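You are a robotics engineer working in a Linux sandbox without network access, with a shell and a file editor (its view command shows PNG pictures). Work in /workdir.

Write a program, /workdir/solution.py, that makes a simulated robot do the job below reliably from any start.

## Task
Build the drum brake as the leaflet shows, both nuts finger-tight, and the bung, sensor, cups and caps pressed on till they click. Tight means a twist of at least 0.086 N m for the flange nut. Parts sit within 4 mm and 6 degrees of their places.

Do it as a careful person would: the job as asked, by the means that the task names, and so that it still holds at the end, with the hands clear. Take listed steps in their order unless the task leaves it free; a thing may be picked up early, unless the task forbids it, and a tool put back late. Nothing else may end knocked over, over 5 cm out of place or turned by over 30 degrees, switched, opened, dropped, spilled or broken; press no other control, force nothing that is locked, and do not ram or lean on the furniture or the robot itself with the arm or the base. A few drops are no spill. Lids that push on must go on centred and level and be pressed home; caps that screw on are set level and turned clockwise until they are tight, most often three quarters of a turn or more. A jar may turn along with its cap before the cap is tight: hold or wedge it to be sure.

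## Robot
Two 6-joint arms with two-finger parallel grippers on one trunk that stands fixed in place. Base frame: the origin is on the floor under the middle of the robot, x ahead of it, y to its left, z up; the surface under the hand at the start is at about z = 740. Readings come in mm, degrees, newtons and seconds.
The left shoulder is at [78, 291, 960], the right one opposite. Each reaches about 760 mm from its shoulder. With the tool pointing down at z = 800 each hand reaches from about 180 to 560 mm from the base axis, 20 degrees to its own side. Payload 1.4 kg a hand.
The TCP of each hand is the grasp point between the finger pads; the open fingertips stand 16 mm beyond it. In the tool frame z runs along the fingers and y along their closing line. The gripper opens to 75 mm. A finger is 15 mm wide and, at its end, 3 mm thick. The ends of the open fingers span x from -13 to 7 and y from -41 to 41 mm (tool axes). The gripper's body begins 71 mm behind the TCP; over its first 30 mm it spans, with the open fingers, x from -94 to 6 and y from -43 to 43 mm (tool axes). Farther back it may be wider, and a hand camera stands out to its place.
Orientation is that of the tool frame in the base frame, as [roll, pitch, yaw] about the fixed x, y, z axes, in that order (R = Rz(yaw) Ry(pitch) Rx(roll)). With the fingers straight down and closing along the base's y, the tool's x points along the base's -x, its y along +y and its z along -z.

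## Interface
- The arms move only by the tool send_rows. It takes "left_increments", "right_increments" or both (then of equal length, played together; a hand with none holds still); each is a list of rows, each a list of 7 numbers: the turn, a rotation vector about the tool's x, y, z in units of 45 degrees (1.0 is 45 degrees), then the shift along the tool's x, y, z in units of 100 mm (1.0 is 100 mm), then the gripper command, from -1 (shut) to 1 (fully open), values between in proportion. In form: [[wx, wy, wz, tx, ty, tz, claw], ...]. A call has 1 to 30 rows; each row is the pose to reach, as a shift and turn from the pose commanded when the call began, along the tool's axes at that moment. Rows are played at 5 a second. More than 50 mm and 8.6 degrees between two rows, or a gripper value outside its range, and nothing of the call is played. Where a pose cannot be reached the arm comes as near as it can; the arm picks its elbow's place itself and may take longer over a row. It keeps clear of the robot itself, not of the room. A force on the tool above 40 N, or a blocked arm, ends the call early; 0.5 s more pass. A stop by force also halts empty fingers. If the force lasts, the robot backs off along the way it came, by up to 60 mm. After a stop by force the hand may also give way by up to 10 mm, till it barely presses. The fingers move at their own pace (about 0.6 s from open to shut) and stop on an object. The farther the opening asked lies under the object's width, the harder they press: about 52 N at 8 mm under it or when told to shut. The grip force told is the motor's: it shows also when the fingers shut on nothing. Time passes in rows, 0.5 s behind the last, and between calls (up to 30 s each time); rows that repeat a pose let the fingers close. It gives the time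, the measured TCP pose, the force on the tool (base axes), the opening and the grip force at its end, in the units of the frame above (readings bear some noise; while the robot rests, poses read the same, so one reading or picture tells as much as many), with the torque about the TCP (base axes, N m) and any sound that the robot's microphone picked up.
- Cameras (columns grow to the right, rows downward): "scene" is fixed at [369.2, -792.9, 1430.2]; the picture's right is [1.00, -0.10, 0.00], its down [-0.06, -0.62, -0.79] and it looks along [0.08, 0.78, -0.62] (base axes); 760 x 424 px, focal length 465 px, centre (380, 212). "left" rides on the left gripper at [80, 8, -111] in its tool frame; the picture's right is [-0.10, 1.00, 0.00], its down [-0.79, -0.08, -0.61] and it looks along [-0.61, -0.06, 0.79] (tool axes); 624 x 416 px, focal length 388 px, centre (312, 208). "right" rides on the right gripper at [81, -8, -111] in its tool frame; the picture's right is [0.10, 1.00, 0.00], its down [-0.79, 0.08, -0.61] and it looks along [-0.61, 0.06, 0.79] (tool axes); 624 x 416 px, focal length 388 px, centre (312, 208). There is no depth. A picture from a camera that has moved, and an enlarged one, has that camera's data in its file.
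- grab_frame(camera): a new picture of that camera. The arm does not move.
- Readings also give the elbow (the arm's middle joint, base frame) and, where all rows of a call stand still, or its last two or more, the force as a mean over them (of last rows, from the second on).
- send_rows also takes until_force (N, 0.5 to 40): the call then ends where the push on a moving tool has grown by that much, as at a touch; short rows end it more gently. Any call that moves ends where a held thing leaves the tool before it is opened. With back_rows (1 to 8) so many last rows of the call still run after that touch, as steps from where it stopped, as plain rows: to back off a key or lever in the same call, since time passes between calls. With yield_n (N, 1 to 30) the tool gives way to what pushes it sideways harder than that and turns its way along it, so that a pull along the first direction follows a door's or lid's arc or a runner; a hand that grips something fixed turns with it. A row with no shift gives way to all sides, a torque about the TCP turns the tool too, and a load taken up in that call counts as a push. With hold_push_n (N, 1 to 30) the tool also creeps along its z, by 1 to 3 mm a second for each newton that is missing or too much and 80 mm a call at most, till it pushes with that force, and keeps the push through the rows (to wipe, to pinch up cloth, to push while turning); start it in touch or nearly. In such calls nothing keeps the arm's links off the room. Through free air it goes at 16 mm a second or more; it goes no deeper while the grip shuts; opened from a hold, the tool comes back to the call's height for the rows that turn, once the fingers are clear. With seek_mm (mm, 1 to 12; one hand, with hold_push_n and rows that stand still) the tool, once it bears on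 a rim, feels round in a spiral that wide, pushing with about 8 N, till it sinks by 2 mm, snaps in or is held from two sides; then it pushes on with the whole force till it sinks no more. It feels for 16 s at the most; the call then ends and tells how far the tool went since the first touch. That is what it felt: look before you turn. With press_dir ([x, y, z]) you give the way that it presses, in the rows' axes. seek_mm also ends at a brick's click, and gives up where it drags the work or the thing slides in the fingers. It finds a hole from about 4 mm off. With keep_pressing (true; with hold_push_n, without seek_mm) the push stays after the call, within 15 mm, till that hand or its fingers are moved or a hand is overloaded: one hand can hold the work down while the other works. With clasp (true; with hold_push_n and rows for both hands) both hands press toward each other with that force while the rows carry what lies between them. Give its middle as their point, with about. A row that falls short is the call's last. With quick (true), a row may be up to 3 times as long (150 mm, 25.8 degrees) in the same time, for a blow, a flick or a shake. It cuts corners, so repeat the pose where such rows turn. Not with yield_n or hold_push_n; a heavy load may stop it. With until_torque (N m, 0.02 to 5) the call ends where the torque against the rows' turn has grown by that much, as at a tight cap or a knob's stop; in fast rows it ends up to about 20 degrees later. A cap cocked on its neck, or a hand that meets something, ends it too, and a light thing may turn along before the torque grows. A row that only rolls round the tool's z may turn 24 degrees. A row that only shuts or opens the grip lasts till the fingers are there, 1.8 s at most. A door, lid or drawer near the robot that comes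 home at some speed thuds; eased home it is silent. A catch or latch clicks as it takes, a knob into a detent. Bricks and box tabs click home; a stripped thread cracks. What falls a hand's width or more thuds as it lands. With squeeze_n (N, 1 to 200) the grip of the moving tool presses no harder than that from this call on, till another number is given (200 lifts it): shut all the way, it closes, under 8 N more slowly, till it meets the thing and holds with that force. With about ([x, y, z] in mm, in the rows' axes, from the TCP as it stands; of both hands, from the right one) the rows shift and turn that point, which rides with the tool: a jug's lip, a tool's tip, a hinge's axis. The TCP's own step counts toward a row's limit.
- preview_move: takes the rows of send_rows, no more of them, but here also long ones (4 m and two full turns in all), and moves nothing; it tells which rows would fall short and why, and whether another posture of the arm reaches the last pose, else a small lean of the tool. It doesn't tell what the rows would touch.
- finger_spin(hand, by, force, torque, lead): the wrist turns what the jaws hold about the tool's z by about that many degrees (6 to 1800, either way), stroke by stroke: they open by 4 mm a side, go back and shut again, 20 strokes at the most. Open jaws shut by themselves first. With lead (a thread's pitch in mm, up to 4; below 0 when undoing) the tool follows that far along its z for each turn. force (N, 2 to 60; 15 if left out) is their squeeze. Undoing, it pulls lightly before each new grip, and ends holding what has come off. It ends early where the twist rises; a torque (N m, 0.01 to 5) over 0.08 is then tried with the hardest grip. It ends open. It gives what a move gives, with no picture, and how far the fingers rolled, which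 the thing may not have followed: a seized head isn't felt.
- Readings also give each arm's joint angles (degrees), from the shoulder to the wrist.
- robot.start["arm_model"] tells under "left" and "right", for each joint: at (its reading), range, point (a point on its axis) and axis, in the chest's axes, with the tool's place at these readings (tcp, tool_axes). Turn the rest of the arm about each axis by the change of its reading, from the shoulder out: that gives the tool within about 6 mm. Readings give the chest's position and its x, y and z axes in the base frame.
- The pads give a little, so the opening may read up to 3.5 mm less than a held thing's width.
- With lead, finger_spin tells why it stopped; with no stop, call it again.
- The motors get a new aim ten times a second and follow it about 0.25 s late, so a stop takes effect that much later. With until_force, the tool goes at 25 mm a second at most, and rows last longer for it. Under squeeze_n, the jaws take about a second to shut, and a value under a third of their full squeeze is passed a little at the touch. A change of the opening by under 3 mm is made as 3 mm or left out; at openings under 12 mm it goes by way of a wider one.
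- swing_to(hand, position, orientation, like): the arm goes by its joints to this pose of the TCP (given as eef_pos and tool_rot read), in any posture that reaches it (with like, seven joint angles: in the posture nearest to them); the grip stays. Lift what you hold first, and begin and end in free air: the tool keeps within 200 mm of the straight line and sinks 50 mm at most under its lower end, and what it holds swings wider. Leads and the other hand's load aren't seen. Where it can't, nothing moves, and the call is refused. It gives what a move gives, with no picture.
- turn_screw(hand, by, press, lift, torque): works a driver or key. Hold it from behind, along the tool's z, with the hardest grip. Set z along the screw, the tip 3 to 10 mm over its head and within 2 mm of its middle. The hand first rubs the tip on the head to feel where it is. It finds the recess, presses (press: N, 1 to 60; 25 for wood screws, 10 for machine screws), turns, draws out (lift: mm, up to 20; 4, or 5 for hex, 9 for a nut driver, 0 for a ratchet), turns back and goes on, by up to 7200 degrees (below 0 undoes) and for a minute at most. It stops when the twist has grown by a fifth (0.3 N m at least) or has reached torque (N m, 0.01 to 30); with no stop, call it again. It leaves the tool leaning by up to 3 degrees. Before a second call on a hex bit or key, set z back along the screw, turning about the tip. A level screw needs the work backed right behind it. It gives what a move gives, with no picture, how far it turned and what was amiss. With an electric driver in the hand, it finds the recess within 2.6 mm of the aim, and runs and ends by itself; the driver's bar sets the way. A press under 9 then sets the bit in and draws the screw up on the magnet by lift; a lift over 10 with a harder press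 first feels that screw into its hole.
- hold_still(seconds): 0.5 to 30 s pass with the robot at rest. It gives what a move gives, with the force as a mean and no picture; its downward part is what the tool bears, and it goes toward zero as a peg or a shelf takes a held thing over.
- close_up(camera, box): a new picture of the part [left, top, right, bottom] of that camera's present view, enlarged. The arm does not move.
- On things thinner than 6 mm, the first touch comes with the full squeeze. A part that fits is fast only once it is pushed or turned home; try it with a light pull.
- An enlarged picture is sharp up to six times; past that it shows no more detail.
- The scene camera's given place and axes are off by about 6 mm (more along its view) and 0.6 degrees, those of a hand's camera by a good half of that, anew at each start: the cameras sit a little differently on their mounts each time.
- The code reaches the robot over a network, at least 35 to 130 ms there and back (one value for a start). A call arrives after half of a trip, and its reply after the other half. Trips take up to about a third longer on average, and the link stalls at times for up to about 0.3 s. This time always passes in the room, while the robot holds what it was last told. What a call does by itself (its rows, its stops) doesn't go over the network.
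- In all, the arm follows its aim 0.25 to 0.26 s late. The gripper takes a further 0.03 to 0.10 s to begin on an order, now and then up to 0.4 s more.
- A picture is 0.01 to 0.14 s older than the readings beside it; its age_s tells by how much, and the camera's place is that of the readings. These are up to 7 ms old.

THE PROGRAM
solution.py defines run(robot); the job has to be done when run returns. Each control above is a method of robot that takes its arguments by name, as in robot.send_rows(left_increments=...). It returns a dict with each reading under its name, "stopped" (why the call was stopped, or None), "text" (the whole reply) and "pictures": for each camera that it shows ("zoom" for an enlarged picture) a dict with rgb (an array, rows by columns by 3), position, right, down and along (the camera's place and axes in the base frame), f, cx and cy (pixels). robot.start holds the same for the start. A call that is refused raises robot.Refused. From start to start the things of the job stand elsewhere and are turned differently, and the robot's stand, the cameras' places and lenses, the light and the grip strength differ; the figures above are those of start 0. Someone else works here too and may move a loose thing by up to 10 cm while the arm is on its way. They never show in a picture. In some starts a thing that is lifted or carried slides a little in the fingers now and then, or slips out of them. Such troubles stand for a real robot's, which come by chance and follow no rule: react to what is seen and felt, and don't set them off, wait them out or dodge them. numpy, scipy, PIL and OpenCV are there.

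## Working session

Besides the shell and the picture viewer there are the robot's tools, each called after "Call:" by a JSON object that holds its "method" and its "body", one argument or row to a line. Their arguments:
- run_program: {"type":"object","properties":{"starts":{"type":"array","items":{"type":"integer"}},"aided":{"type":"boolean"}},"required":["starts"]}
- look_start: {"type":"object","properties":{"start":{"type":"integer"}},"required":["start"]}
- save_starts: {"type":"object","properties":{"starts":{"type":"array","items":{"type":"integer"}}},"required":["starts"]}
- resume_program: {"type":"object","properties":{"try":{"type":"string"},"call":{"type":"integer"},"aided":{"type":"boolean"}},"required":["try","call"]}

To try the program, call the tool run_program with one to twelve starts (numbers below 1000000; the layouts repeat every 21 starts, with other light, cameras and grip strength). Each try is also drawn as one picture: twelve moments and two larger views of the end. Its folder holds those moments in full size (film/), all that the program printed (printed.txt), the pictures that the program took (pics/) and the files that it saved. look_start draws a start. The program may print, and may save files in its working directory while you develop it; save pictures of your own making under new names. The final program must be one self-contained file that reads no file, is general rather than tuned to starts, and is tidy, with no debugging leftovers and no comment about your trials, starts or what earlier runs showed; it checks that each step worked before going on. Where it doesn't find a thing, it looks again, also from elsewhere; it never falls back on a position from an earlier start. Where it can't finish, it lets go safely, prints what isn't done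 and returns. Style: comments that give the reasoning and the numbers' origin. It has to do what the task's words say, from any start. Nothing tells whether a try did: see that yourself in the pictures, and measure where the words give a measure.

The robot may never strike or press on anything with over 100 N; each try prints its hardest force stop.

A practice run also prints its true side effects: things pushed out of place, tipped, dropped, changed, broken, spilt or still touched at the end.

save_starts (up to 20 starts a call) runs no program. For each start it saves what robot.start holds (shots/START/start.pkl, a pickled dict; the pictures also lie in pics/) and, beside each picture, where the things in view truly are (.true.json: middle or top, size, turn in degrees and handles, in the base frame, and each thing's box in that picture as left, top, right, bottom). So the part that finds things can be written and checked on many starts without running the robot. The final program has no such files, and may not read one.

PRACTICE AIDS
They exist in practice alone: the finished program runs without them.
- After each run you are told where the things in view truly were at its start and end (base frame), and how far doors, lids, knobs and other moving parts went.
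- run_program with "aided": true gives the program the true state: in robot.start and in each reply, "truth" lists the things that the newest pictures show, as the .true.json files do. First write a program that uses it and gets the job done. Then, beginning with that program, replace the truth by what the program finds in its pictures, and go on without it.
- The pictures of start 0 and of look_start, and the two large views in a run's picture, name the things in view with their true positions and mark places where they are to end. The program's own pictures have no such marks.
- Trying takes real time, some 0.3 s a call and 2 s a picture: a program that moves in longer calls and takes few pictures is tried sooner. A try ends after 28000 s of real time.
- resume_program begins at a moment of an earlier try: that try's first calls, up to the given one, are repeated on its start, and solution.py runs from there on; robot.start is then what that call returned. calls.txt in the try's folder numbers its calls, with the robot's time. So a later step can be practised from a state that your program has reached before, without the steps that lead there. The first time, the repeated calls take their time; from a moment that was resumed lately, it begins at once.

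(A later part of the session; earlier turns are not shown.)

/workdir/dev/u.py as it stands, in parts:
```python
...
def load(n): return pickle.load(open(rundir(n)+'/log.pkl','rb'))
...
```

```bash
cd /workdir; cat dev/xlib.py; cat dev/u.py; cat dev/k1.py
```

```text
import numpy as np, pickle, time, os, sys
from scipy.spatial.transform import Rotation as Rot
import cv2
def rz(a):
    a=np.radians(a); c,s=np.cos(a),np.sin(a); return np.array([[c,-s,0],[s,c,0],[0,0,1.]])
def ry(a):
    a=np.radians(a); c,s=np.cos(a),np.sin(a); return np.array([[c,0,s],[0,1.,0],[-s,0,c]])
def rx(a):
    a=np.radians(a); c,s=np.cos(a),np.sin(a); return np.array([[1.,0,0],[0,c,-s],[0,s,c]])
def T(R=np.eye(3),p=(0,0,0)):
    M=np.eye(4); M[:3,:3]=R; M[:3,3]=p; return M
def inv(M): return T(M[:3,:3].T,-M[:3,:3].T@M[:3,3])
DOWN=np.diag([-1.,1,-1])
def tool(yaw,tilt=0,side=0): return rz(yaw)@ry(-tilt)@rx(side)@DOWN
def rpose(r,h): return T(Rot.from_euler('xyz',r[h+'_tool_rot'],degrees=True).as_matrix(),r[h+'_eef_pos'])
BASE={'left':np.array([60.,300]),'right':np.array([60.,-300])}
def ik(h,M):
    """joints (yaw, shoulder, elbow, pitch, side, roll) or None"""
    R=M[:3,:3]; W=M[:3,3]-44.3*R[:,0]-166.3*R[:,2]
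    d=W[:2]-BASE[h]; az=np.degrees(np.arctan2(d[1],d[0])); r=np.hypot(*d)-20
    Q=rz(-az)@R@DOWN   # = ry(-tilt) rx(side) rz(roll)
    side=np.degrees(np.arcsin(-Q[1,2])); tilt=-np.degrees(np.arctan2(Q[0,2],Q[2,2])); roll=np.degrees(np.arctan2(Q[1,0],Q[1,1]))
    r-=74*np.sin(np.radians(tilt)); z=W[2]+74*np.cos(np.radians(tilt))-960
    L=np.hypot(r,z); a,b=264.,252.3
    if L>a+b: return None
    bend=np.degrees(np.arccos((L*L-a*a-b*b)/(2*a*b)))
    sh=90-np.degrees(np.arctan2(z,r))-np.degrees(np.arccos((L*L+a*a-b*b)/(2*a*L)))
    el=bend+13.76
    return np.array([az,sh,el,180-tilt-sh-el,side,roll]),L
def fk(h,q):
    az,sh,el,pi,side,roll=q; tilt=180-sh-el-pi; a=np.radians([sh,sh+el-13.76,180-tilt]); L=np.array([264,252.3,74])
    R=rz(az)@ry(-tilt)@rx(side)@rz(roll)@DOWN
    W=rz(az)@[20+L@np.sin(a),0,960+L@np.cos(a)]+np.r_[BASE[h],0]
    return T(R,W+44.3*R[:,0]+166.3*R[:,2])
class X:
    def jgo(s,h,M,floor=0,**kw):
        A=s.cmd[h]; qa=ik(h,A)[0]; qb=ik(h,M)[0]
        for n in range(1,200):
            ps=[fk(h,qa+(qb-qa)*k/n) for k in range(n+1)]
            for k,P in enumerate(ps): P[2,3]=max(P[2,3],A[2,3]+(M[2,3]-A[2,3])*k/n)
            D=[inv(a)@b for a,b in zip(ps,ps[1:])]
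            if max(np.linalg.norm(d[:3,3]) for d in D)<45 and max(Rot.from_matrix(d[:3,:3]).magnitude() for d in D)<np.radians(8.3): break
        ps=ps[1:]+[M]
        while ps: r=s.rows(h,ps[:30],**kw); ps=ps[30:]
        return r

    def __init__(s,robot):
        s.robot=robot; s.r=robot.start; s.log=[]; s.pics=[]
        s.cmd={h:rpose(s.r,h) for h in('left','right')}; s.g={h:1. for h in s.cmd}
    def rec(s,tag,r):
        d={k:v for k,v in r.items() if k not in('pictures','arm_model')}; d['tag']=tag; d['cmd']={h:m.copy() for h,m in s.cmd.items()}
        if 'left_eef_pos' in r: s.r=r
        s.log.append(d); return r
    def rows(s,h,poses,grip=None,tag='',**kw):
        if grip is not None: s.g[h]=grip
        out=[]
        for P in poses:
            D=inv(s.cmd[h])@P
            out.append(list(Rot.from_matrix(D[:3,:3]).as_rotvec(degrees=True)/45)+list(D[:3,3]/100)+[s.g[h]])
        r=s.robot.send_rows(**{h+'_increments':[[float(v) for v in o] for o in out]},**kw)
        s.cmd[h]=poses[-1].copy()
        if 'out of reach' in r['text']: print([l for l in r['text'].split('\n') if 'out of' in l]); s.cmd[h]=rpose(r,h)
        if r['stopped']: print('STOPPED',r['stopped']); s.cmd[h]=rpose(r,h)
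        return s.rec(tag,r)
    def go(s,h,M,step=40,grip=None,hold=1,tag='',**kw):
        A=s.cmd[h]; w=Rot.from_matrix(A[:3,:3].T@M[:3,:3]).as_rotvec(); d=M[:3,3]-A[:3,3]
        n=int(max(1,np.ceil(np.linalg.norm(d)/step),np.ceil(np.degrees(np.linalg.norm(w))/7)))
        ps=[T(A[:3,:3]@Rot.from_rotvec(w*k/n).as_matrix(),A[:3,3]+d*k/n) for k in range(1,n+1)]+[M]*hold
        while ps: r=s.rows(h,ps[:30],grip,tag,**kw); ps=ps[30:]
        return r
    def pic(s,cam,box=None,tag=''):
        r=s.robot.grab_frame(camera=cam) if box is None else s.robot.close_up(camera=cam,box=[float(b) for b in box])
        p=dict(list(r['pictures'].values())[0]); p['cam']=cam; p['tag']=tag; p['truth']=r.get('truth')
        p['r']={k:v for k,v in s.r.items() if k not in('pictures','arm_model','truth')}
        s.pics.append(p); return p
    def save(s): pickle.dump({'log':s.log,'pics':s.pics},open('log.pkl','wb'))
def cam(p): return T(np.c_[p['right'],p['down'],p['along']],p['position'])
def proj(p,X):
    x=(np.asarray(X,float)-p['position'])@np.c_[p['right'],p['down'],p['along']]
    return x[...,:2]/x[...,2:]*p['f']+[p['cx'],p['cy']]
def hit(p,uv,z):
    d=np.c_[p['right'],p['down'],p['along']]@[(uv[0]-p['cx'])/p['f'],(uv[1]-p['cy'])/p['f'],1]
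    return p['position']+d*(z-p['position'][2])/d[2]
def mount(r,h): return inv(rpose(r,h))@cam(r['pictures'][h])
def okq(h,M):
    q=ik(h,M)
    return q is not None and q[1]<508 and abs(q[0][3])<81 and abs(q[0][4])<80 and abs(q[0][5])<112
def viewpose(x,h,X,yaw,tilt,z,v=100,side=0):
    m=mount(x.robot.start,h); R=tool(yaw,tilt,side); d=R@m[:3,:3]@[0,(v-208)/388.5,1]; o=R@m[:3,3]
    t=(X[2]-z-o[2])/d[2]
    return T(R,np.asarray(X)-d*t-o)
def zoom(x,h,X,mm,tag=''):
    C=rpose(x.r,h)@mount(x.robot.start,h); c=(inv(C)@np.r_[X,1])[:3]; u=c[:2]/c[2]*388.5+[312,208]
    hh=np.clip(mm/c[2]*388.5/2,35,208); w=hh*1.5
    u=np.clip(u,[w,hh],[624-w,416-hh])
    return x.pic(h,[u[0]-w,u[1]-hh,u[0]+w,u[1]+hh],tag)
import numpy as np, cv2, pickle, glob, os
def last(k=-1): return sorted(glob.glob('/workdir/runs/*'))[k]
def rundir(n): return glob.glob('/workdir/runs/%03d_*'%n)[0]
def load(n): return pickle.load(open(rundir(n)+'/log.pkl','rb'))
def mont(ims,out='m',cols=2,scale=1,labels=None):
    ims=[cv2.resize(m,None,fx=scale,fy=scale,interpolation=cv2.INTER_AREA if scale<1 else cv2.INTER_CUBIC) if scale!=1 else m.copy() for m in ims]
    h=max(m.shape[0] for m in ims); w=max(m.shape[1] for m in ims)
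    W=np.zeros((h*((len(ims)+cols-1)//cols),w*cols,3),np.uint8)
    for i,m in enumerate(ims):
        m=np.ascontiguousarray(m)
        if m.ndim==2: m=np.dstack([m]*3)
        if labels is not None: cv2.putText(m,str(labels[i]),(4,16),0,.5,(255,0,255),1,cv2.LINE_AA)
        W[(i//cols)*h:(i//cols)*h+m.shape[0],(i%cols)*w:(i%cols)*w+m.shape[1]]=m
    cv2.imwrite('/workdir/v/%s.png'%out,W[...,::-1])
from pm import *
import pickle,time
views,par=pickle.load(open('/tmp/pv3.pkl','rb')); print({k:round(v,2) for k,v in par.items()})
S=plate(par)
from f2 import hand
from xlib import rpose
fpar=pickle.load(open('/tmp/fpar.pkl','rb'))
def slide(pic,e,reach,blur=2.):
    g=cv2.GaussianBlur(np.log(pic.rgb.astype(np.float32).mean(2)+25),(0,0),blur)
    gx,gy=cv2.Sobel(g,cv2.CV_32F,1,0)/8,cv2.Sobel(g,cv2.CV_32F,0,1)/8; m=np.hypot(gx,gy); k=1/(m+.02); gx*=k; gy*=k
    gx=np.pad(gx,reach); gy=np.pad(gy,reach); sc=np.zeros((2*reach+1,)*2,np.float32)
    for (x,y),n,st in zip(np.round(e.pixels).astype(int),e.normals,e.step.sum(1)):
        v=gx[y:y+2*reach+1,x:x+2*reach+1]*n[0]+gy[y:y+2*reach+1,x:x+2*reach+1]*n[1]
        sc+=v*np.sign(st) if abs(st)>.5 else .3*np.abs(v)
    y,x=np.unravel_index(sc.argmax(),sc.shape); return np.array([x,y])-reach,sc.max()/len(e.pixels)
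out={}
for run,c in((7,(590,25,770)),(8,(530,45,770)),(6,(531,44,770))):
    P=u.load(run)['pics']; res=[]; mnt={}
    for i,p in enumerate(P):
        if p['tag'] not in('rand','step','plate') or p['f']>400: continue
        h=p['cam']; pic=Picture(p); r=p['r']
        pr=inv(campose(p))@rpose(r,h); cv=carry(inv(pr))@spread(3,3,3,.35,.35,.35)@carry(inv(pr)).T
        H=hand(fpar,r[h+'_width']); m,q,_=refine([pic],H,pr,cv,stages=((40,3),(16,2),(6,1),(3,1))); mnt.setdefault(h,[]).append(m)
        oth=H.at(m); best=None
        for yaw in(-8,0,8):
          for sc in (.95,1,1.05):
            pose=inv(campose(p))@shift(*c)@turn(z=yaw); pose[:3,3]*=sc; e=Edges(pic,S,pose,oth,gap=8); d,s=slide(pic,e,70)
            a=unit(pose[:3,3]); b=unit(pic.rays(pic.project(pose[:3,3])+d)); pose=turn(*np.degrees(np.cross(a,b)))@pose
            pose,q,Hh=refine([pic],S,pose,spread(15,15,15,4,4,6),oth,stages=((20,2),(10,1.5),(5,1),(3,1),(2,1)),gap=4)
            if best is None or q>best[1]: best=pose,q,Hh
            if q>.62: break
          if best[1]>.62: break
        res.append(dict(i=i,h=h,tag=p['tag'],r=r,pose=best[0],q=best[1],H=best[2],cam=campose(p),m=m))
    print(run,np.array([x['q'] for x in res]))
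    out[run]=res
pickle.dump(out,open('/tmp/kin.pkl','wb'))
```

```bash
cd /workdir; for f in fitdev pm f1 f2 k2 c6 m_shoe m_shoe2; do echo "#### $f"; cat dev/$f.py; done
```

```text
#### fitdev
from geo import *
import u
np.set_printoptions(suppress=True,precision=2,linewidth=200)
def campose(p):
    M=np.eye(4); M[:3,:3]=Rotation.from_matrix(np.c_[p['right'],p['down'],p['along']]).as_matrix(); M[:3,3]=p['position']; return M
def draw(pic,shape,pose,others=None,gamma=.7,scale=1,col=(255,0,255),img=None,gap=3,**kw):
    e=Edges(pic,shape,pose,others,gap=gap,**kw)
    if img is None:
        img=(255*(pic.rgb/255.)**gamma).astype(np.uint8)
        if scale!=1: img=cv2.resize(img,None,fx=scale,fy=scale,interpolation=cv2.INTER_CUBIC)
    for x,y in np.round((e.pixels+.5)*scale-.5).astype(int): img[y,x]=col
    return img
def refine(pics,shape,pose,cov,others=None,stages=((24,2),(8,1),(3,1)),**kw):
    prior=pose; info0=np.linalg.inv(cov)
    for reach,blur in stages:
        es=[Edges(p,shape(*p.arg) if callable(shape) else shape,pose,others,**kw) for p in pics]; es=[e for e in es if len(e.line)]
        for e in es: e.search(reach*1.5,blur)
        for sigma in np.geomspace(reach/2,max(reach/6,.8),8):
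            r,w,J=(np.concatenate(a) for a in zip(*[e.match(pose,sigma) for e in es]))
            w=w/(sigma**2*4)
            H=J.T@(J*w[:,None]); pose=pose@from_twist(np.linalg.solve(H+info0,J.T@(w*r)-info0@to_twist(inv(prior)@pose)))
    q=np.concatenate([e.match(pose,1.)[1] for e in es]).mean()
    return pose,q,H
def bundle(make,par,views,free=None,stages=((6,1),(4,1),(3,1),(2,1)),psig=1.0,**kw):
    """views: list of dict(pics,pose,cov,others,prior). par: dict name->value. Fits params and poses."""
    names=list(par if free is None else free); par=dict(par); p0=dict(par); n=len(names)
    for v in views: v.setdefault('prior',v['pose'])
    for reach,blur in stages:
        SS={}
        for a in {getattr(p,'arg',()) for v in views for p in v['pics']}:
            S=make(par,*a); dS=[]
            for k in names:
                q=dict(par); q[k]+=.01; dS.append((make(q,*a).lines-S.lines)/.01)
            SS[a]=S,np.array(dS)
        E=[]
        for v in views:
            es=[Edges(p,SS[getattr(p,'arg',())][0],v['pose'],v.get('others'),**kw) for p in v['pics']]; es=[e for e in es if len(e.line)]
            for e in es:
                dS=SS[getattr(e.picture,'arg',())][1]; e.search(reach*1.5,blur); e.p0=e.points.copy(); e.d=dS[:,e.line,0]*(1-e.part[:,None])+dS[:,e.line,1]*e.part[:,None]
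            E.append(es)
        dp=np.zeros(n); base=np.array([par[k]-p0[k] for k in names])
        for sigma in np.geomspace(reach/2,max(reach/4,.8),6):
            N=n+6*len(views); H=np.zeros((N,N)); g=np.zeros(N); H[:n,:n]=np.eye(n)/psig**2; g[:n]=-(base+dp)/psig**2
            for i,(v,es) in enumerate(zip(views,E)):
                ix=np.r_[0:n,n+6*i:n+6*i+6]; I=np.linalg.inv(v['cov'])
                H[np.ix_(ix[n:],ix[n:])]+=I; g[ix[n:]]-=I@to_twist(inv(v['prior'])@v['pose'])
                for e in es:
                    e.points=e.p0+np.tensordot(dp,e.d,1); r,w,J=e.match(v['pose'],sigma); w=w/(sigma**2*4)
                    J=np.c_[(e.d*J[None,:,:3]).sum(-1).T,J]; H[np.ix_(ix,ix)]+=J.T@(J*w[:,None]); g[ix]+=J.T@(w*r)
            d=np.linalg.solve(H,g); dp+=d[:n]
            for i,v in enumerate(views): v['pose']=v['pose']@from_twist(d[n+6*i:n+6*i+6])
        for k,x in zip(names,dp): par[k]+=x
    sd=np.sqrt(np.diag(np.linalg.inv(H)))[:n]
    print(' '.join('%s=%.2f(%.2f)'%(k,par[k],s) for k,s in zip(names,sd)))
    print('q',np.array([np.concatenate([e.match(v['pose'],1.)[1] for e in es]).mean() for v,es in zip(views,E)]))
    return par
def ortho(pic,pose,z,x0,x1,y0,y1,res=8,grid=10,gamma=.7):
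    """top view of plane z in the body frame: x to the right, y up"""
    xs=np.arange(x0,x1,1/res); ys=np.arange(y1,y0,-1/res); X,Y=np.meshgrid(xs,ys)
    uv=pic.project(apply(pose,np.dstack([X,Y,np.full_like(X,z)]))).astype(np.float32)
    img=cv2.remap((255*(pic.rgb/255.)**gamma).astype(np.uint8),uv,None,cv2.INTER_CUBIC)
    if grid:
        for x in np.arange(np.ceil(x0/grid)*grid,x1,grid):
            c=int(round((x-x0)*res)); img[::3,min(c,img.shape[1]-1)]=(255,255,255); cv2.putText(img,'%d'%x,(c+2,12),0,.4,(255,0,255),1)
        for y in np.arange(np.ceil(y0/grid)*grid,y1,grid):
            c=int(round((y1-y)*res)); img[min(c,img.shape[0]-1),::3]=(255,255,255); cv2.putText(img,'%d'%y,(2,c-2),0,.4,(255,0,255),1)
    return img
#### pm
from fitdev import *
def plate(p):
    g=lambda s:[p[k] for k in s.split()]
    Ro,Ri,Rh,Rl=g('Ro Ri Rh Rl')
    s=lathe([(Ro,Rl),(Ro,Rh),(Ri,Rh),(Ri,0),(0,0)],'post dark post dark',count=96)
    s+=lathe([(p['hr'],0),(p['hr'],p['hh']),(0,p['hh'])],'metal light',count=36)
    for k in 'AB':
        x,y,ro,ri,h,c=(p[k+n] for n in('x','y','ro','ri','h','c'))
        s+=lathe([(ro,0),(ro,h-.5),(ro-.5,h),(ri+c,h),(ri,h-c),(ri,0)],'dark light light light dark',x,y,creases=[0,1,0,0,1,0]*1==1 if False else np.array([0,1,0,0,1,0],bool))
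    for sg in(1,-1):
        for k in 'abc': s+=lathe([(p['pr'],0),(p['pr'],p['ph']-1),(p['pr']-1,p['ph']),(0,p['ph'])],'post post dark',p[k+'x'],sg*p[k+'y'],18,creases=np.array([1,0,1,0],bool))
        s+=pin(p['Sx'],sg*p['Sy'],p['Sr'],0,p['Sh'],p['Sb'])+pin(p['Px'],sg*p['Py'],p['Pr'],0,p['Ph'],p['Pb'])
    o=oblong(p['ql'],p['qw'],0,p['qx']); i=oblong(p['ql']-2*p['qt'],p['qw']-2*p['qt'],0,p['qx'])
    s+=loft([level(o,0),level(o,p['qh']),level(i,p['qh']),level(i,0)],'dark light dark',creases=np.array([0,1,1,0],bool))
    return s
par=dict(Ro=112,Ri=109,Rh=8,Rl=-3,hr=15.5,hh=3,Ax=-28.4,Ay=29,Aro=11,Ari=7,Ah=13,Ac=1,Bx=-24.6,By=-22.7,Bro=10,Bri=6,Bh=6.5,Bc=1,pr=4.5,ph=14,ax=-78,ay=34,bx=-12,by=62,cx=72,cy=48,Sx=-79,Sy=15,Sr=4,Sh=38,Sb=1.2,Px=0,Pr=2.5,Ph=41,Pb=1.2,qx=72,ql=32,qw=34,qt=3,qh=7)
#### f1
from fitdev import *; from xlib import rpose
import pickle
def finger(p):
    rows=[(-68,-94,p['xf'],p['t4'],p['g']),(p['z4'],p['x4'],p['xf'],p['t4'],p['g']),(-40,p['x3'],p['xf'],p['t4']+(p['t2']-p['t4'])*(-40-p['z4'])/(p['z2']-p['z4']),p['g3']),(p['z2'],p['x2'],p['xf'],p['t2'],p['g2']),(14.5,p['x1'],p['xf'],p['t1'],p['g1']),(16,p['x1']+2.5,p['xf']-1,p['t1']-.5,p['g1'])]
    return loft([[(xf,g,z),(xf,t,z),(x,t,z),(x,g,z)] for z,x,xf,t,g in rows],'finger',creases=np.array([0,0,0,0,0,1],bool),sharp=120)
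def mirror(s):
    m=np.array([1,-1,1.]); return Shape((s.triangles*m)[:,::-1],s.paints,s.lines*m,s.normals*m)
def hand(p,w):
    f=finger(p).at(shift(y=w/2+p['w0'])); return f+mirror(f)+slab(oblong(102,130,0,-43),-90,-59,'finger').plain()
par=dict(xf=6.7,t4=24,g=0,z4=-55,x4=-92,x3=-62,g3=0,z2=-9,x2=-29,t2=7.5,g2=0,x1=-7,t1=3.1,g1=0,w0=0)
if __name__=='__main__':
    views=[]
    for s in range(20):
        d=pickle.load(open(f'../shots/{s}/start.pkl','rb'))
        for h in('left','right'):
            p=d['pictures'][h]; pic=Picture(p); pr=inv(campose(p))@rpose(d,h); c=carry(inv(pr))@spread(3,3,3,.35,.35,.35)@carry(inv(pr)).T
            pose,q,H=refine([pic],hand(par,74.9),pr,c,stages=((40,3),(16,2),(6,1),(3,1)))
            views.append(dict(pics=[pic],pose=pose,prior=pr,cov=c))
    par=bundle(lambda p:hand(p,74.9),par,views,[k for k in par if k not in('g1','xf','w0')],stages=((6,1),(4,1),(3,1),(3,1),(2,1)),psig=1.5,gap=4)
    D=np.array([to_twist(v['prior']@inv(v['pose'])) for v in views]); print(D[0::2].mean(0),D[1::2].mean(0),D.std(0))
    pickle.dump(par,open('/tmp/fpar.pkl','wb'))
    P=u.load(7)['pics']; ims=[]
    for h,i0 in(('left',0),('right',8)):
        for k in range(4):
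            p=P[i0+2*k]; pr=inv(campose(p))@rpose(p['r'],h); c=carry(inv(pr))@spread(3,3,3,.35,.35,.35)@carry(inv(pr)).T; w=p['r'][h+'_width']
            pics=[Picture(p),Picture(P[i0+2*k+1])]
            pose,q,H=refine(pics[:1],hand(par,w),pr,c,stages=((40,3),(16,2),(6,1),(3,1)))
            print(h,w,q,to_twist(inv(pr)@pose))
            if h=='left' and k in(0,2): ims+=[draw(pc,hand(par,w),pose,gap=3) for pc in pics]
    u.mont(ims,'a')
#### f2
from fitdev import *; from xlib import rpose
import pickle
from f1 import mirror
def finger(p):
    rows=[(-68,-94,p['t4'],p['g'],p['h4'],p['xf4']),(p['z4'],-78,p['t4'],p['g'],p['h4'],p['xf4']),(-28,p['x3'],p['t3'],p['g3'],p['h3'],p['xf']),(p['z2'],p['x2'],p['t2'],p['g2'],p['h2'],p['xf']),(14.5,p['x1'],p['t1'],p['g1'],p['h1'],6.7),(16,p['x1']+2.5,p['t1']-.3,p['g1'],p['h1'],p['xt'])]
    return loft([[(xf,g,z),(xf,t,z),(x,t,z),(x,h,z)] for z,x,t,g,h,xf in rows],'finger',creases=np.array([0,0,0,0,0,1],bool))
def hand(p,w):
    f=finger(p).at(shift(y=w/2)); return f+mirror(f)+slab(oblong(102,130,0,-43),-90,-57,'finger').plain()
par=dict(xf=6.7,xf4=6.7,xt=5.7,t4=22.8,g=1.5,h4=2,z4=-49,x3=-48,t3=14,g3=1,h3=1.5,z2=-10.5,x2=-29,t2=6.9,g2=0.1,h2=.5,x1=-7,t1=2.4,g1=0,h1=0)
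if __name__=='__main__':
    views=[]
    def view(ps,h,r):
        pics=[Picture(p) for p in ps]
        for pc,p in zip(pics,ps): pc.arg=(round(p.get('r',r)[h+'_width'],1) if 'r' in p else 74.9,)
        pr=inv(campose(ps[0]))@rpose(r,h); c=carry(inv(pr))@spread(2.5,2.5,3,.3,.3,.3)@carry(inv(pr)).T
        pose,q,H=refine(pics[:1],lambda w:hand(par,w),pr,c,stages=((40,3),(16,2),(6,1),(3,1)))
        return dict(pics=pics,pose=pose,prior=pr,cov=c)
    for s in range(20):
        d=pickle.load(open(f'../shots/{s}/start.pkl','rb'))
        for h in('left','right'): views.append(view([d['pictures'][h]],h,d))
    P=u.load(7)['pics']
    for h,i0 in(('left',0),('right',8)): views+=[view(P[i0:i0+8],h,P[i0]['r']) ]
    par=bundle(hand,par,views,stages=((6,1),(5,1),(4,1),(3,1),(3,1),(2,1),(2,1),(2,1)),psig=.7,gap=4)
    D=np.array([to_twist(v['prior']@inv(v['pose'])) for v in views]); print(D[0::2].mean(0),D[1::2].mean(0),D.std(0))
    pickle.dump(par,open('/tmp/fpar.pkl','wb'))
    for v in views[-2:]:
        print(to_twist(inv(v['prior'])@v['pose']))
        for k in range(4):
            pose,q,H=refine(v['pics'][2*k:2*k+2],lambda w:hand(par,w),v['pose'],v['cov'],stages=((6,1),(3,1),(3,1)))
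            print('  ',q,to_twist(inv(v['prior'])@pose))
#### k2
from fitdev import *
import pickle
from xlib import rpose,ik,fk,BASE,rz,ry,rx
from scipy.optimize import least_squares
out=pickle.load(open('/tmp/kin.pkl','rb'))
def axes(h,q):
    az,sh,el,pi,side,roll=q; tilt=180-sh-el-pi; a=np.radians([sh,sh+el-13.76,180-tilt]); L=np.array([264,252.3,74])
    Z=rz(az); b=np.r_[BASE[h],0]; P=[b]+[Z@[20+L[:k]@np.sin(a[:k]),0,960+L[:k]@np.cos(a[:k])]+b for k in range(4)]
    M=fk(h,q); A=[Z[:,2],Z[:,1],Z[:,1],Z[:,1],(Z@ry(-tilt))[:,0],-M[:3,2]]
    return np.array(P+[P[-1]]),np.array(A),M
def grav(h,q):
    P,A,M=axes(h,q); com=[(P[1]+P[2])/2,(P[2]+P[3])/2,(P[3]+P[4])/2,P[4],apply(M,[-44,0,-100])]; m=[1.2,1.0,.4,.4,.8]
    return np.array([0]+[sum(m[k]*9.81*np.cross((com[k]-P[j])/1000,[0,0,-1])@A[j] for k in range(j-1,5)) for j in range(1,6)])
if __name__=='__main__':
  for run in(7,8):
    res=[x for x in out[run] if x['tag']=='rand']; hs=sorted({x['h'] for x in res})
    mnt={h:from_twist(np.median([to_twist(x['m']) for x in res if x['h']==h],0)) for h in hs}
    for x in res: x['q6']=ik(x['h'],rpose(x['r'],x['h']))[0]; x['g']=grav(x['h'],x['q6'])
    for mode in('none','off','off+g','off+g+m'):
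        def f(p,show=False):
            PL=shift(*p[:3])@turn(*p[3:6]); r=[p[3:5]/.3]; D=[]
            for k,h in enumerate(hs):
                o=p[6+18*k:][:18]; r+=[o[:6]/(3 if 'off' in mode else 1e-4),o[6:12]/(1 if '+g' in mode else 1e-4),o[12:]/([3,3,3,1,1,1] if '+m' in mode else 1e-4)]
                for x in res:
                    if x['h']!=h: continue
                    Tt=fk(h,x['q6']+o[:6]+o[6:12]*x['g'])@from_twist(o[12:]); meas=PL@inv(x['pose'])@mnt[h]
                    d=to_twist(inv(Tt)@meas); D.append(d); r.append(d/[1,1,1,.3,.3,.3])
            if show: return np.array(D)
            return np.concatenate(r)
        p=least_squares(f,np.r_[550,30,770,np.zeros(3+18*len(hs))],x_scale='jac').x
        print(run,mode,'rms',np.sqrt((f(p,1)**2).mean(0)),'plate',p[:6])
        if mode!='none':
            for k,h in enumerate(hs): print('    ',h,p[6+18*k:][:6],p[12+18*k:][:6] if '+g' in mode else '',p[18+18*k:][:6] if '+m' in mode else '')
  print(np.array([x['g'] for x in res[:5]]))
#### c6
from k2 import *
import json
from f2 import hand
fpar=pickle.load(open('/tmp/fpar.pkl','rb'))
P=u.load(6)['pics']
if __name__=='__main__':
    res=out[6]; hs=['left','right']
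    mnt={h:from_twist(np.median([to_twist(x['m']) for x in res if x['h']==h],0)) for h in hs}
    for x in res: x['q6']=ik(x['h'],rpose(x['r'],x['h']))[0]
    def f(p,show=False):
        PL=shift(*p[:3])@turn(*p[3:6]); r=[p[3:5]/.05,[(p[2]-764)/1]]; D=[]
        for k,h in enumerate(hs):
            o=p[6+12*k:][:12]; r+=[o[:6]/[.5,.7,1,3,3,3],o[6:]/[1,1,1,.3,.3,.3]]
            for x in res:
                if x['h']!=h: continue
                d=to_twist(inv(fk(h,x['q6']+o[:6])@from_twist(o[6:]))@PL@inv(x['pose'])@mnt[h]); D.append(d); r.append(d/[.7,.7,.7,.15,.15,.15])
        return np.array(D) if show else np.concatenate(r)
    p=least_squares(f,np.r_[550,30,770,np.zeros(27)],x_scale='jac').x
    print(p[:6],p[6:18],p[18:],f(p,1),sep='\n')
    C={}
    for i,pc in enumerate(P):
        h=pc['cam']; o=p[6+12*hs.index(h):][:12]
        C[i]=fk(h,ik(h,rpose(pc['r'],h))[0]+o[:6])@from_twist(o[6:])@inv(mnt[h])
    pickle.dump((C,mnt),open('/tmp/c6.pkl','wb'))
C,mnt=pickle.load(open("/tmp/c6.pkl","rb")); C={k:shift(z=4.5)@v for k,v in C.items()}
def view(i,pose,n=3,sig=(4,4,2,.5,.5,3)):
    h=P[i]['cam']
    return dict(pics=[Picture(P[i+k]) for k in range(n)],pose=inv(C[i])@pose,cov=spread(*sig),others=hand(fpar,P[i]['r'][h+'_width']).at(mnt[h]))
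#### m_shoe
from c6 import *
from f1 import mirror
def band(r0,r1,a0,a1,lo,hi,paint,n=25):
    ang=np.radians(np.linspace(a0,a1,n))
    ring=lambda a,q:[(r*np.cos(a),r*np.sin(a),z) for r,z in q]
    q=[(r0,lo),(r0,hi),(r1,hi),(r1,lo)]; m=[((r0+r1)/2,(lo+hi)/2)]*4
    c=np.zeros(n+2,bool); c[[1,-2]]=True
    return loft([ring(ang[0],m)]+[ring(a,q) for a in ang]+[ring(ang[-1],m)],paint,c)
def shoe(p,side):
    inner=[(p['x%d'%k],p['y%d'%k]) for k in range(10)]
    o=np.r_[arc(p['Rw'],p['a0'],p['a1'],25),inner]
    s=slab(o,p['w0'],p['w1'],'web',[(0,79,p['hr'])])+band(p['Rw'],p['Rr'],p['b0'],p['b1'],0,p['H'],'web')+band(p['Rr'],p['Rl'],p['c0'],p['c1'],p['l0'],p['l1'],'brown')
    for k in ('U','D','L' if side>0 else 'T'): s+=pin(p[k+'x'],p[k+'y'],p[k+'r'],p['w1'],p[k+'h'],p['pb'])
    return s if side>0 else mirror(s)
par=dict(Rw=93,a0=25,a1=162,w0=14,w1=17,hr=3.2,Rr=95.5,Rl=100,b0=33,b1=147,c0=35,c1=145,H=30,l0=0.5,l1=29.5,pb=1,
  Ux=47,Uy=61,Ur=2.5,Uh=33,Dx=-57,Dy=44,Dr=2.5,Dh=27,Lx=16,Ly=66,Lr=2.5,Lh=26,Tx=-34,Ty=55,Tr=2.5,Th=26)
for k,(x,y) in enumerate([(-68,26),(-60,34),(-44,37),(-27,46),(0,52),(27,47),(41,42),(58,39.5),(66,39.5),(75,39.6)]): par['x%d'%k]=x; par['y%d'%k]=y
if __name__=='__main__':
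    views=[]
    from pm import plate; PL=plate(pickle.load(open('/tmp/pv3.pkl','rb'))[1]).plain()
    for side,pose,idx in((1,shift(567,195,740)@turn(z=11.5)@shift(8.5,-67),(25,28,31,34,37)),(-1,shift(557,-162,740)@turn(z=6.5)@shift(7,55),(100,103,106,109,112))):
        for i in idx:
            v=view(i,pose); v['others']+=PL.at(inv(C[i])@shift(541.25,36.76,764))
            for pc in v['pics']: pc.arg=(side,)
            v['prior']=v['pose']
            v['pose'],q,H=refine(v['pics'][:1],lambda s:shoe(par,s),v['pose'],v['cov'],v['others'],stages=((20,2),(10,1.5),(5,1)))
            views.append(v)
    par=bundle(shoe,par,views,[k for k in par if k not in('x8','x9')],stages=((14,1.5),(10,1),(8,1),(6,1),(6,1),(4,1),(4,1),(3,1),(2,1),(2,1)),psig=1.5,gap=4)
    pickle.dump((views,par),open('/tmp/shoe.pkl','wb'))
    print(np.array([to_twist(inv(v['prior'])@v['pose']) for v in views]))
    u.mont([draw(views[i]['pics'][k],shoe(par,1 if i<5 else -1),views[i]['pose'],views[i]['others'],gap=5) for i,k in((3,1),(3,2),(5,1),(7,2))],'a')
#### m_shoe2
from m_shoe import *
def sh(p,side):
    q=dict(p); q.update(w0=p['w1']-p['wt'],Rw=p['Rr']-p['rt'],l0=p['lg'],l1=p['H']-p['lg'],Ur=p['pr'],Dr=p['pr'],Lr=p['pr'],Tr=p['pr']); return shoe(q,side)
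if __name__=='__main__':
    views,par=pickle.load(open('/tmp/shoe.pkl','rb'))
    for k in 'w0 Rw l0 l1 Ur Dr Lr Tr'.split(): del par[k]
    par.update(wt=3,w1=17,rt=2.2,H=32,lg=1,pr=3,pb=1.3,hr=3.1,Uh=32,Dh=29,Lh=27,Th=27,Rr=95.5,b0=28.5)
    for v in views: v['pose']=v['pose']@shift(z=-2)
    fixed='wt rt lg pr pb hr x8 x9'.split()
    par=bundle(sh,par,views,[k for k in par if k not in fixed],stages=((8,1),(6,1),(4,1),(4,1),(3,1),(3,1)),psig=1.5,gap=3)
    par=bundle(sh,par,views,[k for k in par if k not in('x8','x9')],stages=((3,1),(2,1),(2,1),(2,1)),psig=1,gap=3)
    pickle.dump((views,par),open('/tmp/shoe2.pkl','wb'))
    print(np.array([to_twist(inv(v['prior'])@v['pose']) for v in views]))
    u.mont([draw(views[i]['pics'][k],sh(par,1 if i<5 else -1),views[i]['pose'],views[i]['others'],gap=5) for i,k in((3,1),(3,2),(5,1),(7,2))],'a')
```

```bash
cd /workdir; for f in m_tray m_small m_fix; do echo "#### $f"; cat dev/$f.py; done; ls /tmp/*.pkl; python3 -c "
import pickle,glob
for f in sorted(glob.glob('/tmp/m_*.pkl'))+['/tmp/shoe2.pkl','/tmp/fpar.pkl','/tmp/pv3.pkl']:
    try:
        import sys; sys.path.insert(0,'/workdir/dev')
        d=pickle.load(open(f,'rb'))
        if isinstance(d,dict): print(f,{k:round(float(v),2) for k,v in d.items()})
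        else:
            for e in d:
                if isinstance(e,dict): print(f,{k:round(float(v),2) for k,v in e.items()})
    except Exception as e: print(f,e)
"
```

```text
#### m_tray
from c6 import *
import sys
def conv(a,b,A,B):
    a,b,A,B=map(lambda v:complex(*v),(a,b,A,B)); r=(B-A)/(b-a); r/=abs(r)
    return lambda x,y:(lambda z:(z.real,z.imag))(A+(complex(x,y)-a)*r),np.degrees(np.angle(r))
fp,ap=conv((-43,11.3),(-48.3,-20.5),(48,60),(16,66)); fl,al=conv((11.3,38.5),(7,-41),(48,-60),(-32,-54))
def V(p,*ks): return [(p['x'+k],p['y'+k]) for k in ks]
def pawl(p):
    o=np.r_[arc(p['ra'],-78,102,7,48,60),V(p,'1'),arc(p['rb'],60,215,6,16,66),V(p,'2','3'),arc(p['rc'],180,360,7,*V(p,'c')[0]),V(p,'4','5','6','7')]
    return slab(o,0,p['t'],'orange',[(48,60,p['hr']),(16,66,p['hr2'])])+pin(p['px'],p['py'],p['pr'],p['t'],p['ph'],p['pb'])
def lever(p):
    o=np.r_[arc(p['ra'],-94,86,7,48,-60),V(p,'1','2'),arc(p['rc'],50,230,7,*V(p,'c')[0]),V(p,'3','4','5')]
    return slab(o,0,p['t'],'brass',[(48,-60,p['hr']),(-32,-54,p['hr2'])])+pin(p['px'],p['py'],p['pr'],p['t'],p['ph'],p['pb'])+slab(oblong(p['tl'],p['tw'],0,p['tx'],p['ty']),p['t'],p['th'],'brass')
def cover(p): return slab(oblong(p['w'],p['l'],p['c']),0,p['t'],'brass',[(0,15,p['hr']),(0,-15,p['hr'])])
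def along_y(s): return s.at(turn(x=-90))
def strut(p):
    s=along_y(lathe([(p['r'],-p['b']),(p['r'],p['b'])],'metal',creases=False)+lathe([(p['r'],p['wy']-p['wt']/2),(p['wr'],p['wy']-p['wt']/2),(p['wr'],p['wy']+p['wt']/2),(p['r'],p['wy']+p['wt']/2)],'brass',creases=np.array([0,1,1,0],bool)))
    w,g,b,c,e=p['w'],p['g'],p['b'],p['c'],p['e']
    f=slab([(w,b),(w,e),(g,e),(g,c),(-g,c),(-g,e),(-w,e),(-w,b)],-p['h'],p['h'],'metal')
    return s+f+f.at(turn(z=180))
def fill(par,f,pts):
    for k,xy in pts.items(): par['x'+k],par['y'+k]=f(*xy)
    return par
pp=fill(dict(ra=7.4,rb=6.4,rc=5,t=3,hr=3.5,hr2=3.5,px=28,py=56,pr=3,ph=15,pb=1.2),fp,{'1':(-47.5,-6),'2':(-41,-24.5),'3':(-34,-28.3),'c':(-10,-23.5),'4':(-31,-19),'5':(-35.5,-16),'6':(-33,-13),'7':(-32.3,-8.5)})
pl=fill(dict(ra=7.5,rc=6.5,t=3,hr=3.5,hr2=3.5,px=27,py=-58,pr=3,ph=15,pb=1.2,tl=9,tw=2,tx=-42,ty=-42,th=13),fl,{'1':(1.3,17),'2':(-.3,-38.5),'c':(-4,-49.5),'3':(11.5,-47),'4':(14,-42),'5':(16.7,17)})
TR=shift(662,439,753)@turn(z=35)
J={'pawl':(pawl,pp,TR@inv(shift(*fp(0,0))@turn(z=ap)),(40,43,46,49,52,55),'t hr hr2 pr pb'),'lever':(lever,pl,TR@inv(shift(*fl(0,0))@turn(z=al)),(40,43,46),'t hr hr2 pr pb tw'),
 'cover':(cover,dict(w=22,l=68,c=6,t=3,hr=4.5),TR@shift(-146.5,-6.3)@turn(z=1),(49,52,55),'t'),
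 'strut':(strut,dict(r=4,b=45,c=52.5,e=64,w=6.5,g=3.5,h=4,wy=26,wt=4,wr=9.5),TR@shift(-96,-4.5,4)@turn(z=.5),(49,52,55),'w g h wt r')}
def fit(name,make,par,pose,idx,fixed,n=3,st=((8,1),(6,1),(4,1),(4,1),(3,1),(3,1)),sig=(3,3,1.5,.3,.3,2),gap=3,first=((16,2),(10,1.5),(5,1),(3,1))):
    views=[]
    for i in idx:
        v=view(i,pose,n,sig); v['prior']=v['pose']
        v['pose'],q,H=refine(v['pics'][:1],make(par),v['pose'],v['cov'],v['others'],stages=first,gap=2); views.append(v)
    print(name); par=bundle(make,par,views,[k for k in par if k not in fixed.split()],stages=st,psig=1.5,gap=gap)
    par=bundle(make,par,views,stages=((3,1),(3,1),(2,1),(2,1)),psig=.7,gap=gap)
    pickle.dump((views,par),open('/tmp/m_%s.pkl'%name,'wb'))
    return views,par
if __name__=='__main__':
    ims=[]
    for name,k in(('pawl',2),('lever',1),('cover',2),('strut',1)):
        views,par=fit(name,*J[name]); v=views[0]
        ims.append(draw(v['pics'][k],J[name][0](par),v['pose'],v['others'],gap=4))
    u.mont(ims,'a')
#### m_small
from m_tray import *
import c6
P9=u.load(9)['pics']; OFF={'left':np.array([0.04,0.29,0.16,-1.96,-0.69,1.92]),'right':np.array([-0.2,0.25,0.16,-1.39,-0.96,3.51])}
for i,p in enumerate(P9):
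    h=p['cam']; C[len(P)]=shift(z=4.5)@fk(h,ik(h,rpose(p['r'],h))[0]+OFF[h])@inv(mnt[h]); P.append(p)
N9=148
B=lambda s:np.array([c=='1' for c in s])
def block(p): return slab(oblong(p['w'],p['l'],p['c']),0,p['h'],'grey',[(0,15,p['hr']),(0,-15,p['hr'])])
def cyl(p):
    r,a,b,c=p['r'],p['a'],p['b'],p['c']
    prof=[(0,-c),(p['r3']-1,-c),(p['r3'],1-c),(p['r3'],-b),(p['r2'],-b),(p['r1'],-a),(r,-a)]; prof+=[(q,-z) for q,z in prof[::-1]]
    return along_y(lathe(prof,'metal metal metal black black black grey black black black metal metal metal',count=32,creases=B('01001100110010'))).at(shift(z=p['z']))+slab(oblong(p['fw'],p['fl'],1),0,p['fh'],'grey')
def nut(p):
    hexa=lambda r,z:level(arc(r/np.cos(np.pi/6),0,300,6),z)
    return lathe([(p['fr'],0),(p['fr'],p['fh']),(p['r'],p['fh2'])],'metal',creases=B('110'))+loft([hexa(p['r'],p['fh']),hexa(p['r'],p['h']-p['c']),hexa(p['r']-p['c'],p['h']),hexa(p['hr']*.8,p['h'])],'metal',B('0110'))+lathe([(p['hr']+.5,p['h']),(p['hr'],p['h']),(p['hr'],0)],'metal',creases=B('011'))
def bung(p): return lathe([(6,0),(6,p['z0']),(p['r'],p['z0']),(p['r'],p['h']-p['c']),(p['r']-p['d'],p['h']),(0,p['h'])],'yellow',creases=B('001110'))
def sensor(p): return lathe([(p['r0'],0),(p['r0'],p['z0']),(p['r'],p['z0']),(p['r'],p['z1']-p['c']),(p['r']-p['c'],p['z1']),(p['r2'],p['z1']),(p['r2'],p['h']-p['c2']),(p['r2']-p['c2'],p['h']),(0,p['h'])],'black purple purple purple purple metal metal metal',creases=B('101110110'))
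def cap(p): return lathe([(p['r'],0),(p['r'],p['h']-p['c']),(p['r']-p['c'],p['h']),(0,p['h'])],'teal',creases=B('1110'))
def green(p): return lathe([(p['r'],p['z0']),(p['r'],p['h']),(p['ri'],p['h']),(p['ri'],p['z0'])],'green')
def cup(p): return lathe([(p['r'],p['z0']),(p['r'],p['h']),(p['ri'],p['h']),(p['ri'],p['z1']),(p['rc'],p['z1']),(p['hr'],p['z2']),(p['hr'],0)],'metal',creases=B('1111111'),count=32)
J={'block':(block,dict(w=20,l=48,c=3,h=18,hr=4.5),shift(394,351,740)@turn(z=-13),(58,61,64),'',3),
'cyl':(cyl,dict(r=13,a=24,b=32,c=38,r1=13.5,r2=9.5,r3=5,z=20.5,fw=26,fl=28,fh=10),shift(379,203,740)@turn(z=-9),(67,70,73),'r1 fw fl fh',3),
'nut':(nut,dict(fr=8.5,fh=1.5,fh2=3,r=6.5,h=12,c=.7,hr=4.2),shift(431,181,740)@turn(z=-64+1.5),(67,70,73),'c fh fh2',3),
'bung':(bung,dict(z0=6,r=10,h=18,c=2,d=2),shift(461,452,740),[N9+k for k in(0,2,4,6)],'c d',2),
'sensor':(sensor,dict(r0=7,z0=12,r=10,z1=26,c=1.2,r2=5,h=34,c2=.7),shift(414,63,740),[N9+k for k in(14,16,18,20,22)],'c c2 r0',2),
'cap':(cap,dict(r=7,h=10,c=1.3),shift(437,-95,740),(115,118,121),'c',3),
'green':(green,dict(r=8.4,ri=6.4,h=13.2,z0=.8),shift(437,-204,740),(115,118,121),'z0',3),
'cup':(cup,dict(r=11,z0=3,h=9,ri=9.3,z1=5,rc=3.7,z2=4,hr=2.8),shift(402,-253,740),[N9+k for k in(24,26,28,30)],'z0 z1 z2',2)}
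if __name__=='__main__':
    ims=[]
    for name in sys.argv[1:] or J:
        mk,par,pose,idx,fx,n=J[name]
        views,par=fit(name,mk,par,pose,idx,fx,n,st=((16,2),(10,1.5),(8,1),(6,1),(4,1),(4,1),(3,1)),sig=(5,5,1,.2,.2,3),first=((30,3),(16,2),(8,1),(4,1)))
        print(np.array([to_twist(inv(v['prior'])@v['pose']) for v in views]).mean(0))
        v=views[2 if name=='block' else 0]; ims.append(draw(v['pics'][{'block':2,'nut':2,'green':2}.get(name,1)],mk(par),v['pose'],v['others'],gap=3))
    u.mont(ims,'a',cols=3,scale=.85)
#### m_fix
from m_tray import *
def tray(p):
    s=slab(oblong(p['l'],p['w']),0,p['t'],'tray')
    for y in(p['a'],-p['a'],p['b'],-p['b']): s+=slab(oblong(p['l2'],p['rw'],0,0,y),p['t'],p['h'],'tray')
    return s
views,par=fit('tray',tray,dict(l=190,l2=190,w=120,t=3,a=14,b=56,rw=4,h=13),TR@shift(-71,-5,-13)@turn(z=1),(40,43,46,49,52,55),'t rw h',n=1,st=((12,1),(8,1),(6,1),(4,1),(4,1),(3,1)))
v=views[3]; ims=[draw(v['pics'][0],tray(par),v['pose'],v['others'],gap=3)]
v=views[1]; ims+=[draw(v['pics'][0],tray(par),v['pose'],v['others'],gap=3)]
for n in('cover','strut'): print(n,to_twist(inv(views[3]['pose'])@pickle.load(open('/tmp/m_%s.pkl'%n,'rb'))[0][0]['pose']))
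for n in('pawl','lever'): print(n,to_twist(inv(views[0]['pose'])@pickle.load(open('/tmp/m_%s.pkl'%n,'rb'))[0][0]['pose']))


u.mont(ims,'a')
/tmp/c6.pkl
/tmp/db.pkl
/tmp/fpar.pkl
/tmp/kin.pkl
/tmp/m_block.pkl
/tmp/m_bung.pkl
/tmp/m_cap.pkl
/tmp/m_cover.pkl
/tmp/m_cup.pkl
/tmp/m_cyl.pkl
/tmp/m_green.pkl
/tmp/m_lever.pkl
/tmp/m_nut.pkl
/tmp/m_pawl.pkl
/tmp/m_sensor.pkl
/tmp/m_strut.pkl
/tmp/m_tray.pkl
/tmp/plates.pkl
/tmp/pv.pkl
/tmp/pv2.pkl
/tmp/pv3.pkl
/tmp/shoe.pkl
/tmp/shoe2.pkl
/tmp/m_block.pkl {'w': 20.0, 'l': 48.1, 'c': 3.05, 'h': 18.18, 'hr': 4.29}
/tmp/m_bung.pkl {'z0': 3.06, 'r': 9.05, 'h': 13.77, 'c': 2.5, 'd': 1.46}
/tmp/m_cap.pkl {'r': 6.99, 'h': 9.85, 'c': 1.0}
/tmp/m_cover.pkl {'w': 21.61, 'l': 67.84, 'c': 5.9, 't': 1.65, 'hr': 4.52}
/tmp/m_cup.pkl {'r': 10.59, 'z0': 2.74, 'h': 9.32, 'ri': 9.4, 'z1': 4.16, 'rc': 3.84, 'z2': 3.37, 'hr': 2.84}
/tmp/m_cyl.pkl {'r': 12.95, 'a': 23.98, 'b': 32.95, 'c': 38.12, 'r1': 13.61, 'r2': 9.88, 'r3': 5.09, 'z': 19.62, 'fw': 26.0, 'fl': 27.71, 'fh': 9.77}
/tmp/m_green.pkl {'r': 8.31, 'ri': 6.63, 'h': 12.57, 'z0': 0.78}
/tmp/m_lever.pkl {'ra': 7.34, 'rc': 7.23, 't': 2.66, 'hr': 3.44, 'hr2': 3.49, 'px': 27.91, 'py': -57.45, 'pr': 3.07, 'ph': 14.43, 'pb': 1.18, 'tl': 9.8, 'tw': 2.38, 'tx': -41.28, 'ty': -40.9, 'th': 13.03, 'x1': 30.0, 'y1': -49.98, 'x2': -28.56, 'y2': -47.06, 'xc': -41.01, 'yc': -43.96, 'x3': -36.52, 'y3': -59.84, 'x4': -32.43, 'y4': -61.59, 'x5': 29.26, 'y5': -64.81}
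/tmp/m_nut.pkl {'fr': 8.17, 'fh': 1.6, 'fh2': 3.0, 'r': 6.3, 'h': 11.7, 'c': 0.34, 'hr': 4.33}
/tmp/m_pawl.pkl {'ra': 7.42, 'rb': 5.91, 'rc': 4.32, 't': 2.71, 'hr': 3.46, 'hr2': 3.55, 'px': 27.95, 'py': 57.0, 'pr': 3.11, 'ph': 15.0, 'pb': 1.14, 'x1': 29.94, 'y1': 64.59, 'x2': 11.64, 'y2': 57.97, 'x3': 7.7, 'y3': 51.24, 'xc': 12.17, 'yc': 27.19, 'x4': 16.37, 'y4': 48.48, 'x5': 19.37, 'y5': 53.72, 'x6': 24.64, 'y6': 50.4, 'x7': 28.3, 'y7': 49.61}
/tmp/m_sensor.pkl {'r0': 6.98, 'z0': 10.14, 'r': 9.59, 'z1': 25.9, 'c': 1.02, 'r2': 5.08, 'h': 34.24, 'c2': 0.61}
/tmp/m_strut.pkl {'r': 3.83, 'b': 43.63, 'c': 51.71, 'e': 63.11, 'w': 6.89, 'g': 3.84, 'h': 3.71, 'wy': 25.55, 'wt': 3.98, 'wr': 9.32}
/tmp/m_tray.pkl {'l': 193.74, 'l2': 191.39, 'w': 120.82, 't': 3.33, 'a': 13.88, 'b': 56.59, 'rw': 4.86, 'h': 11.54}
/tmp/shoe2.pkl {'a0': 25.24, 'a1': 164.21, 'w1': 17.93, 'hr': 3.14, 'Rr': 95.39, 'Rl': 99.9, 'b0': 32.19, 'b1': 147.78, 'c0': 35.13, 'c1': 144.81, 'H': 32.75, 'pb': 1.21, 'Ux': 47.85, 'Uy': 60.05, 'Uh': 30.45, 'Dx': -56.81, 'Dy': 44.18, 'Dh': 29.41, 'Lx': 15.94, 'Ly': 66.05, 'Lh': 26.44, 'Tx': -31.91, 'Ty': 54.1, 'Th': 26.42, 'x0': -67.66, 'y0': 25.26, 'x1': -61.67, 'y1': 34.12, 'x2': -44.86, 'y2': 36.14, 'x3': -27.88, 'y3': 46.06, 'x4': -0.04, 'y4': 52.04, 'x5': 25.67, 'y5': 48.08, 'x6': 41.87, 'y6': 42.08, 'x7': 59.83, 'y7': 39.1, 'x8': 66.0, 'y8': 39.27, 'x9': 75.0, 'y9': 39.55, 'wt': 3.0, 'rt': 2.04, 'lg': 0.99, 'pr': 2.99}
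/tmp/fpar.pkl {'xf': 6.79, 'xf4': 9.73, 'xt': 6.84, 't4': 21.54, 'g': 2.49, 'h4': 2.0, 'z4': -52.14, 'x3': -46.88, 't3': 14.91, 'g3': 2.12, 'h3': 2.85, 'z2': -10.46, 'x2': -27.93, 't2': 7.47, 'g2': 0.96, 'h2': 0.68, 'x1': -6.76, 't1': 3.05, 'g1': -0.06, 'h1': 0.06}
/tmp/pv3.pkl {'Ro': 112.95, 'Ri': 110.7, 'Rh': 8.26, 'Rl': -5.36, 'hr': 15.64, 'hh': 4.38, 'Ax': -26.88, 'Ay': 29.03, 'Aro': 11.06, 'Ari': 7.14, 'Ah': 12.32, 'Ac': 1.22, 'Bx': -23.9, 'By': -21.95, 'Bro': 10.06, 'Bri': 6.21, 'Bh': 6.35, 'Bc': 1.34, 'pr': 4.78, 'ph': 14.84, 'ax': -76.83, 'ay': 33.99, 'bx': -11.9, 'by': 62.0, 'cx': 72.13, 'cy': 48.0, 'Sx': -77.84, 'Sy': 15.0, 'Sr': 4.05, 'Sh': 37.0, 'Sb': 1.0, 'Px': 0.09, 'Pr': 2.47, 'Ph': 40.92, 'Pb': 1.05, 'qx': 71.94, 'ql': 33.02, 'qw': 35.07, 'qt': 3.14, 'qh': 5.98, 'Py': 78.99}
```

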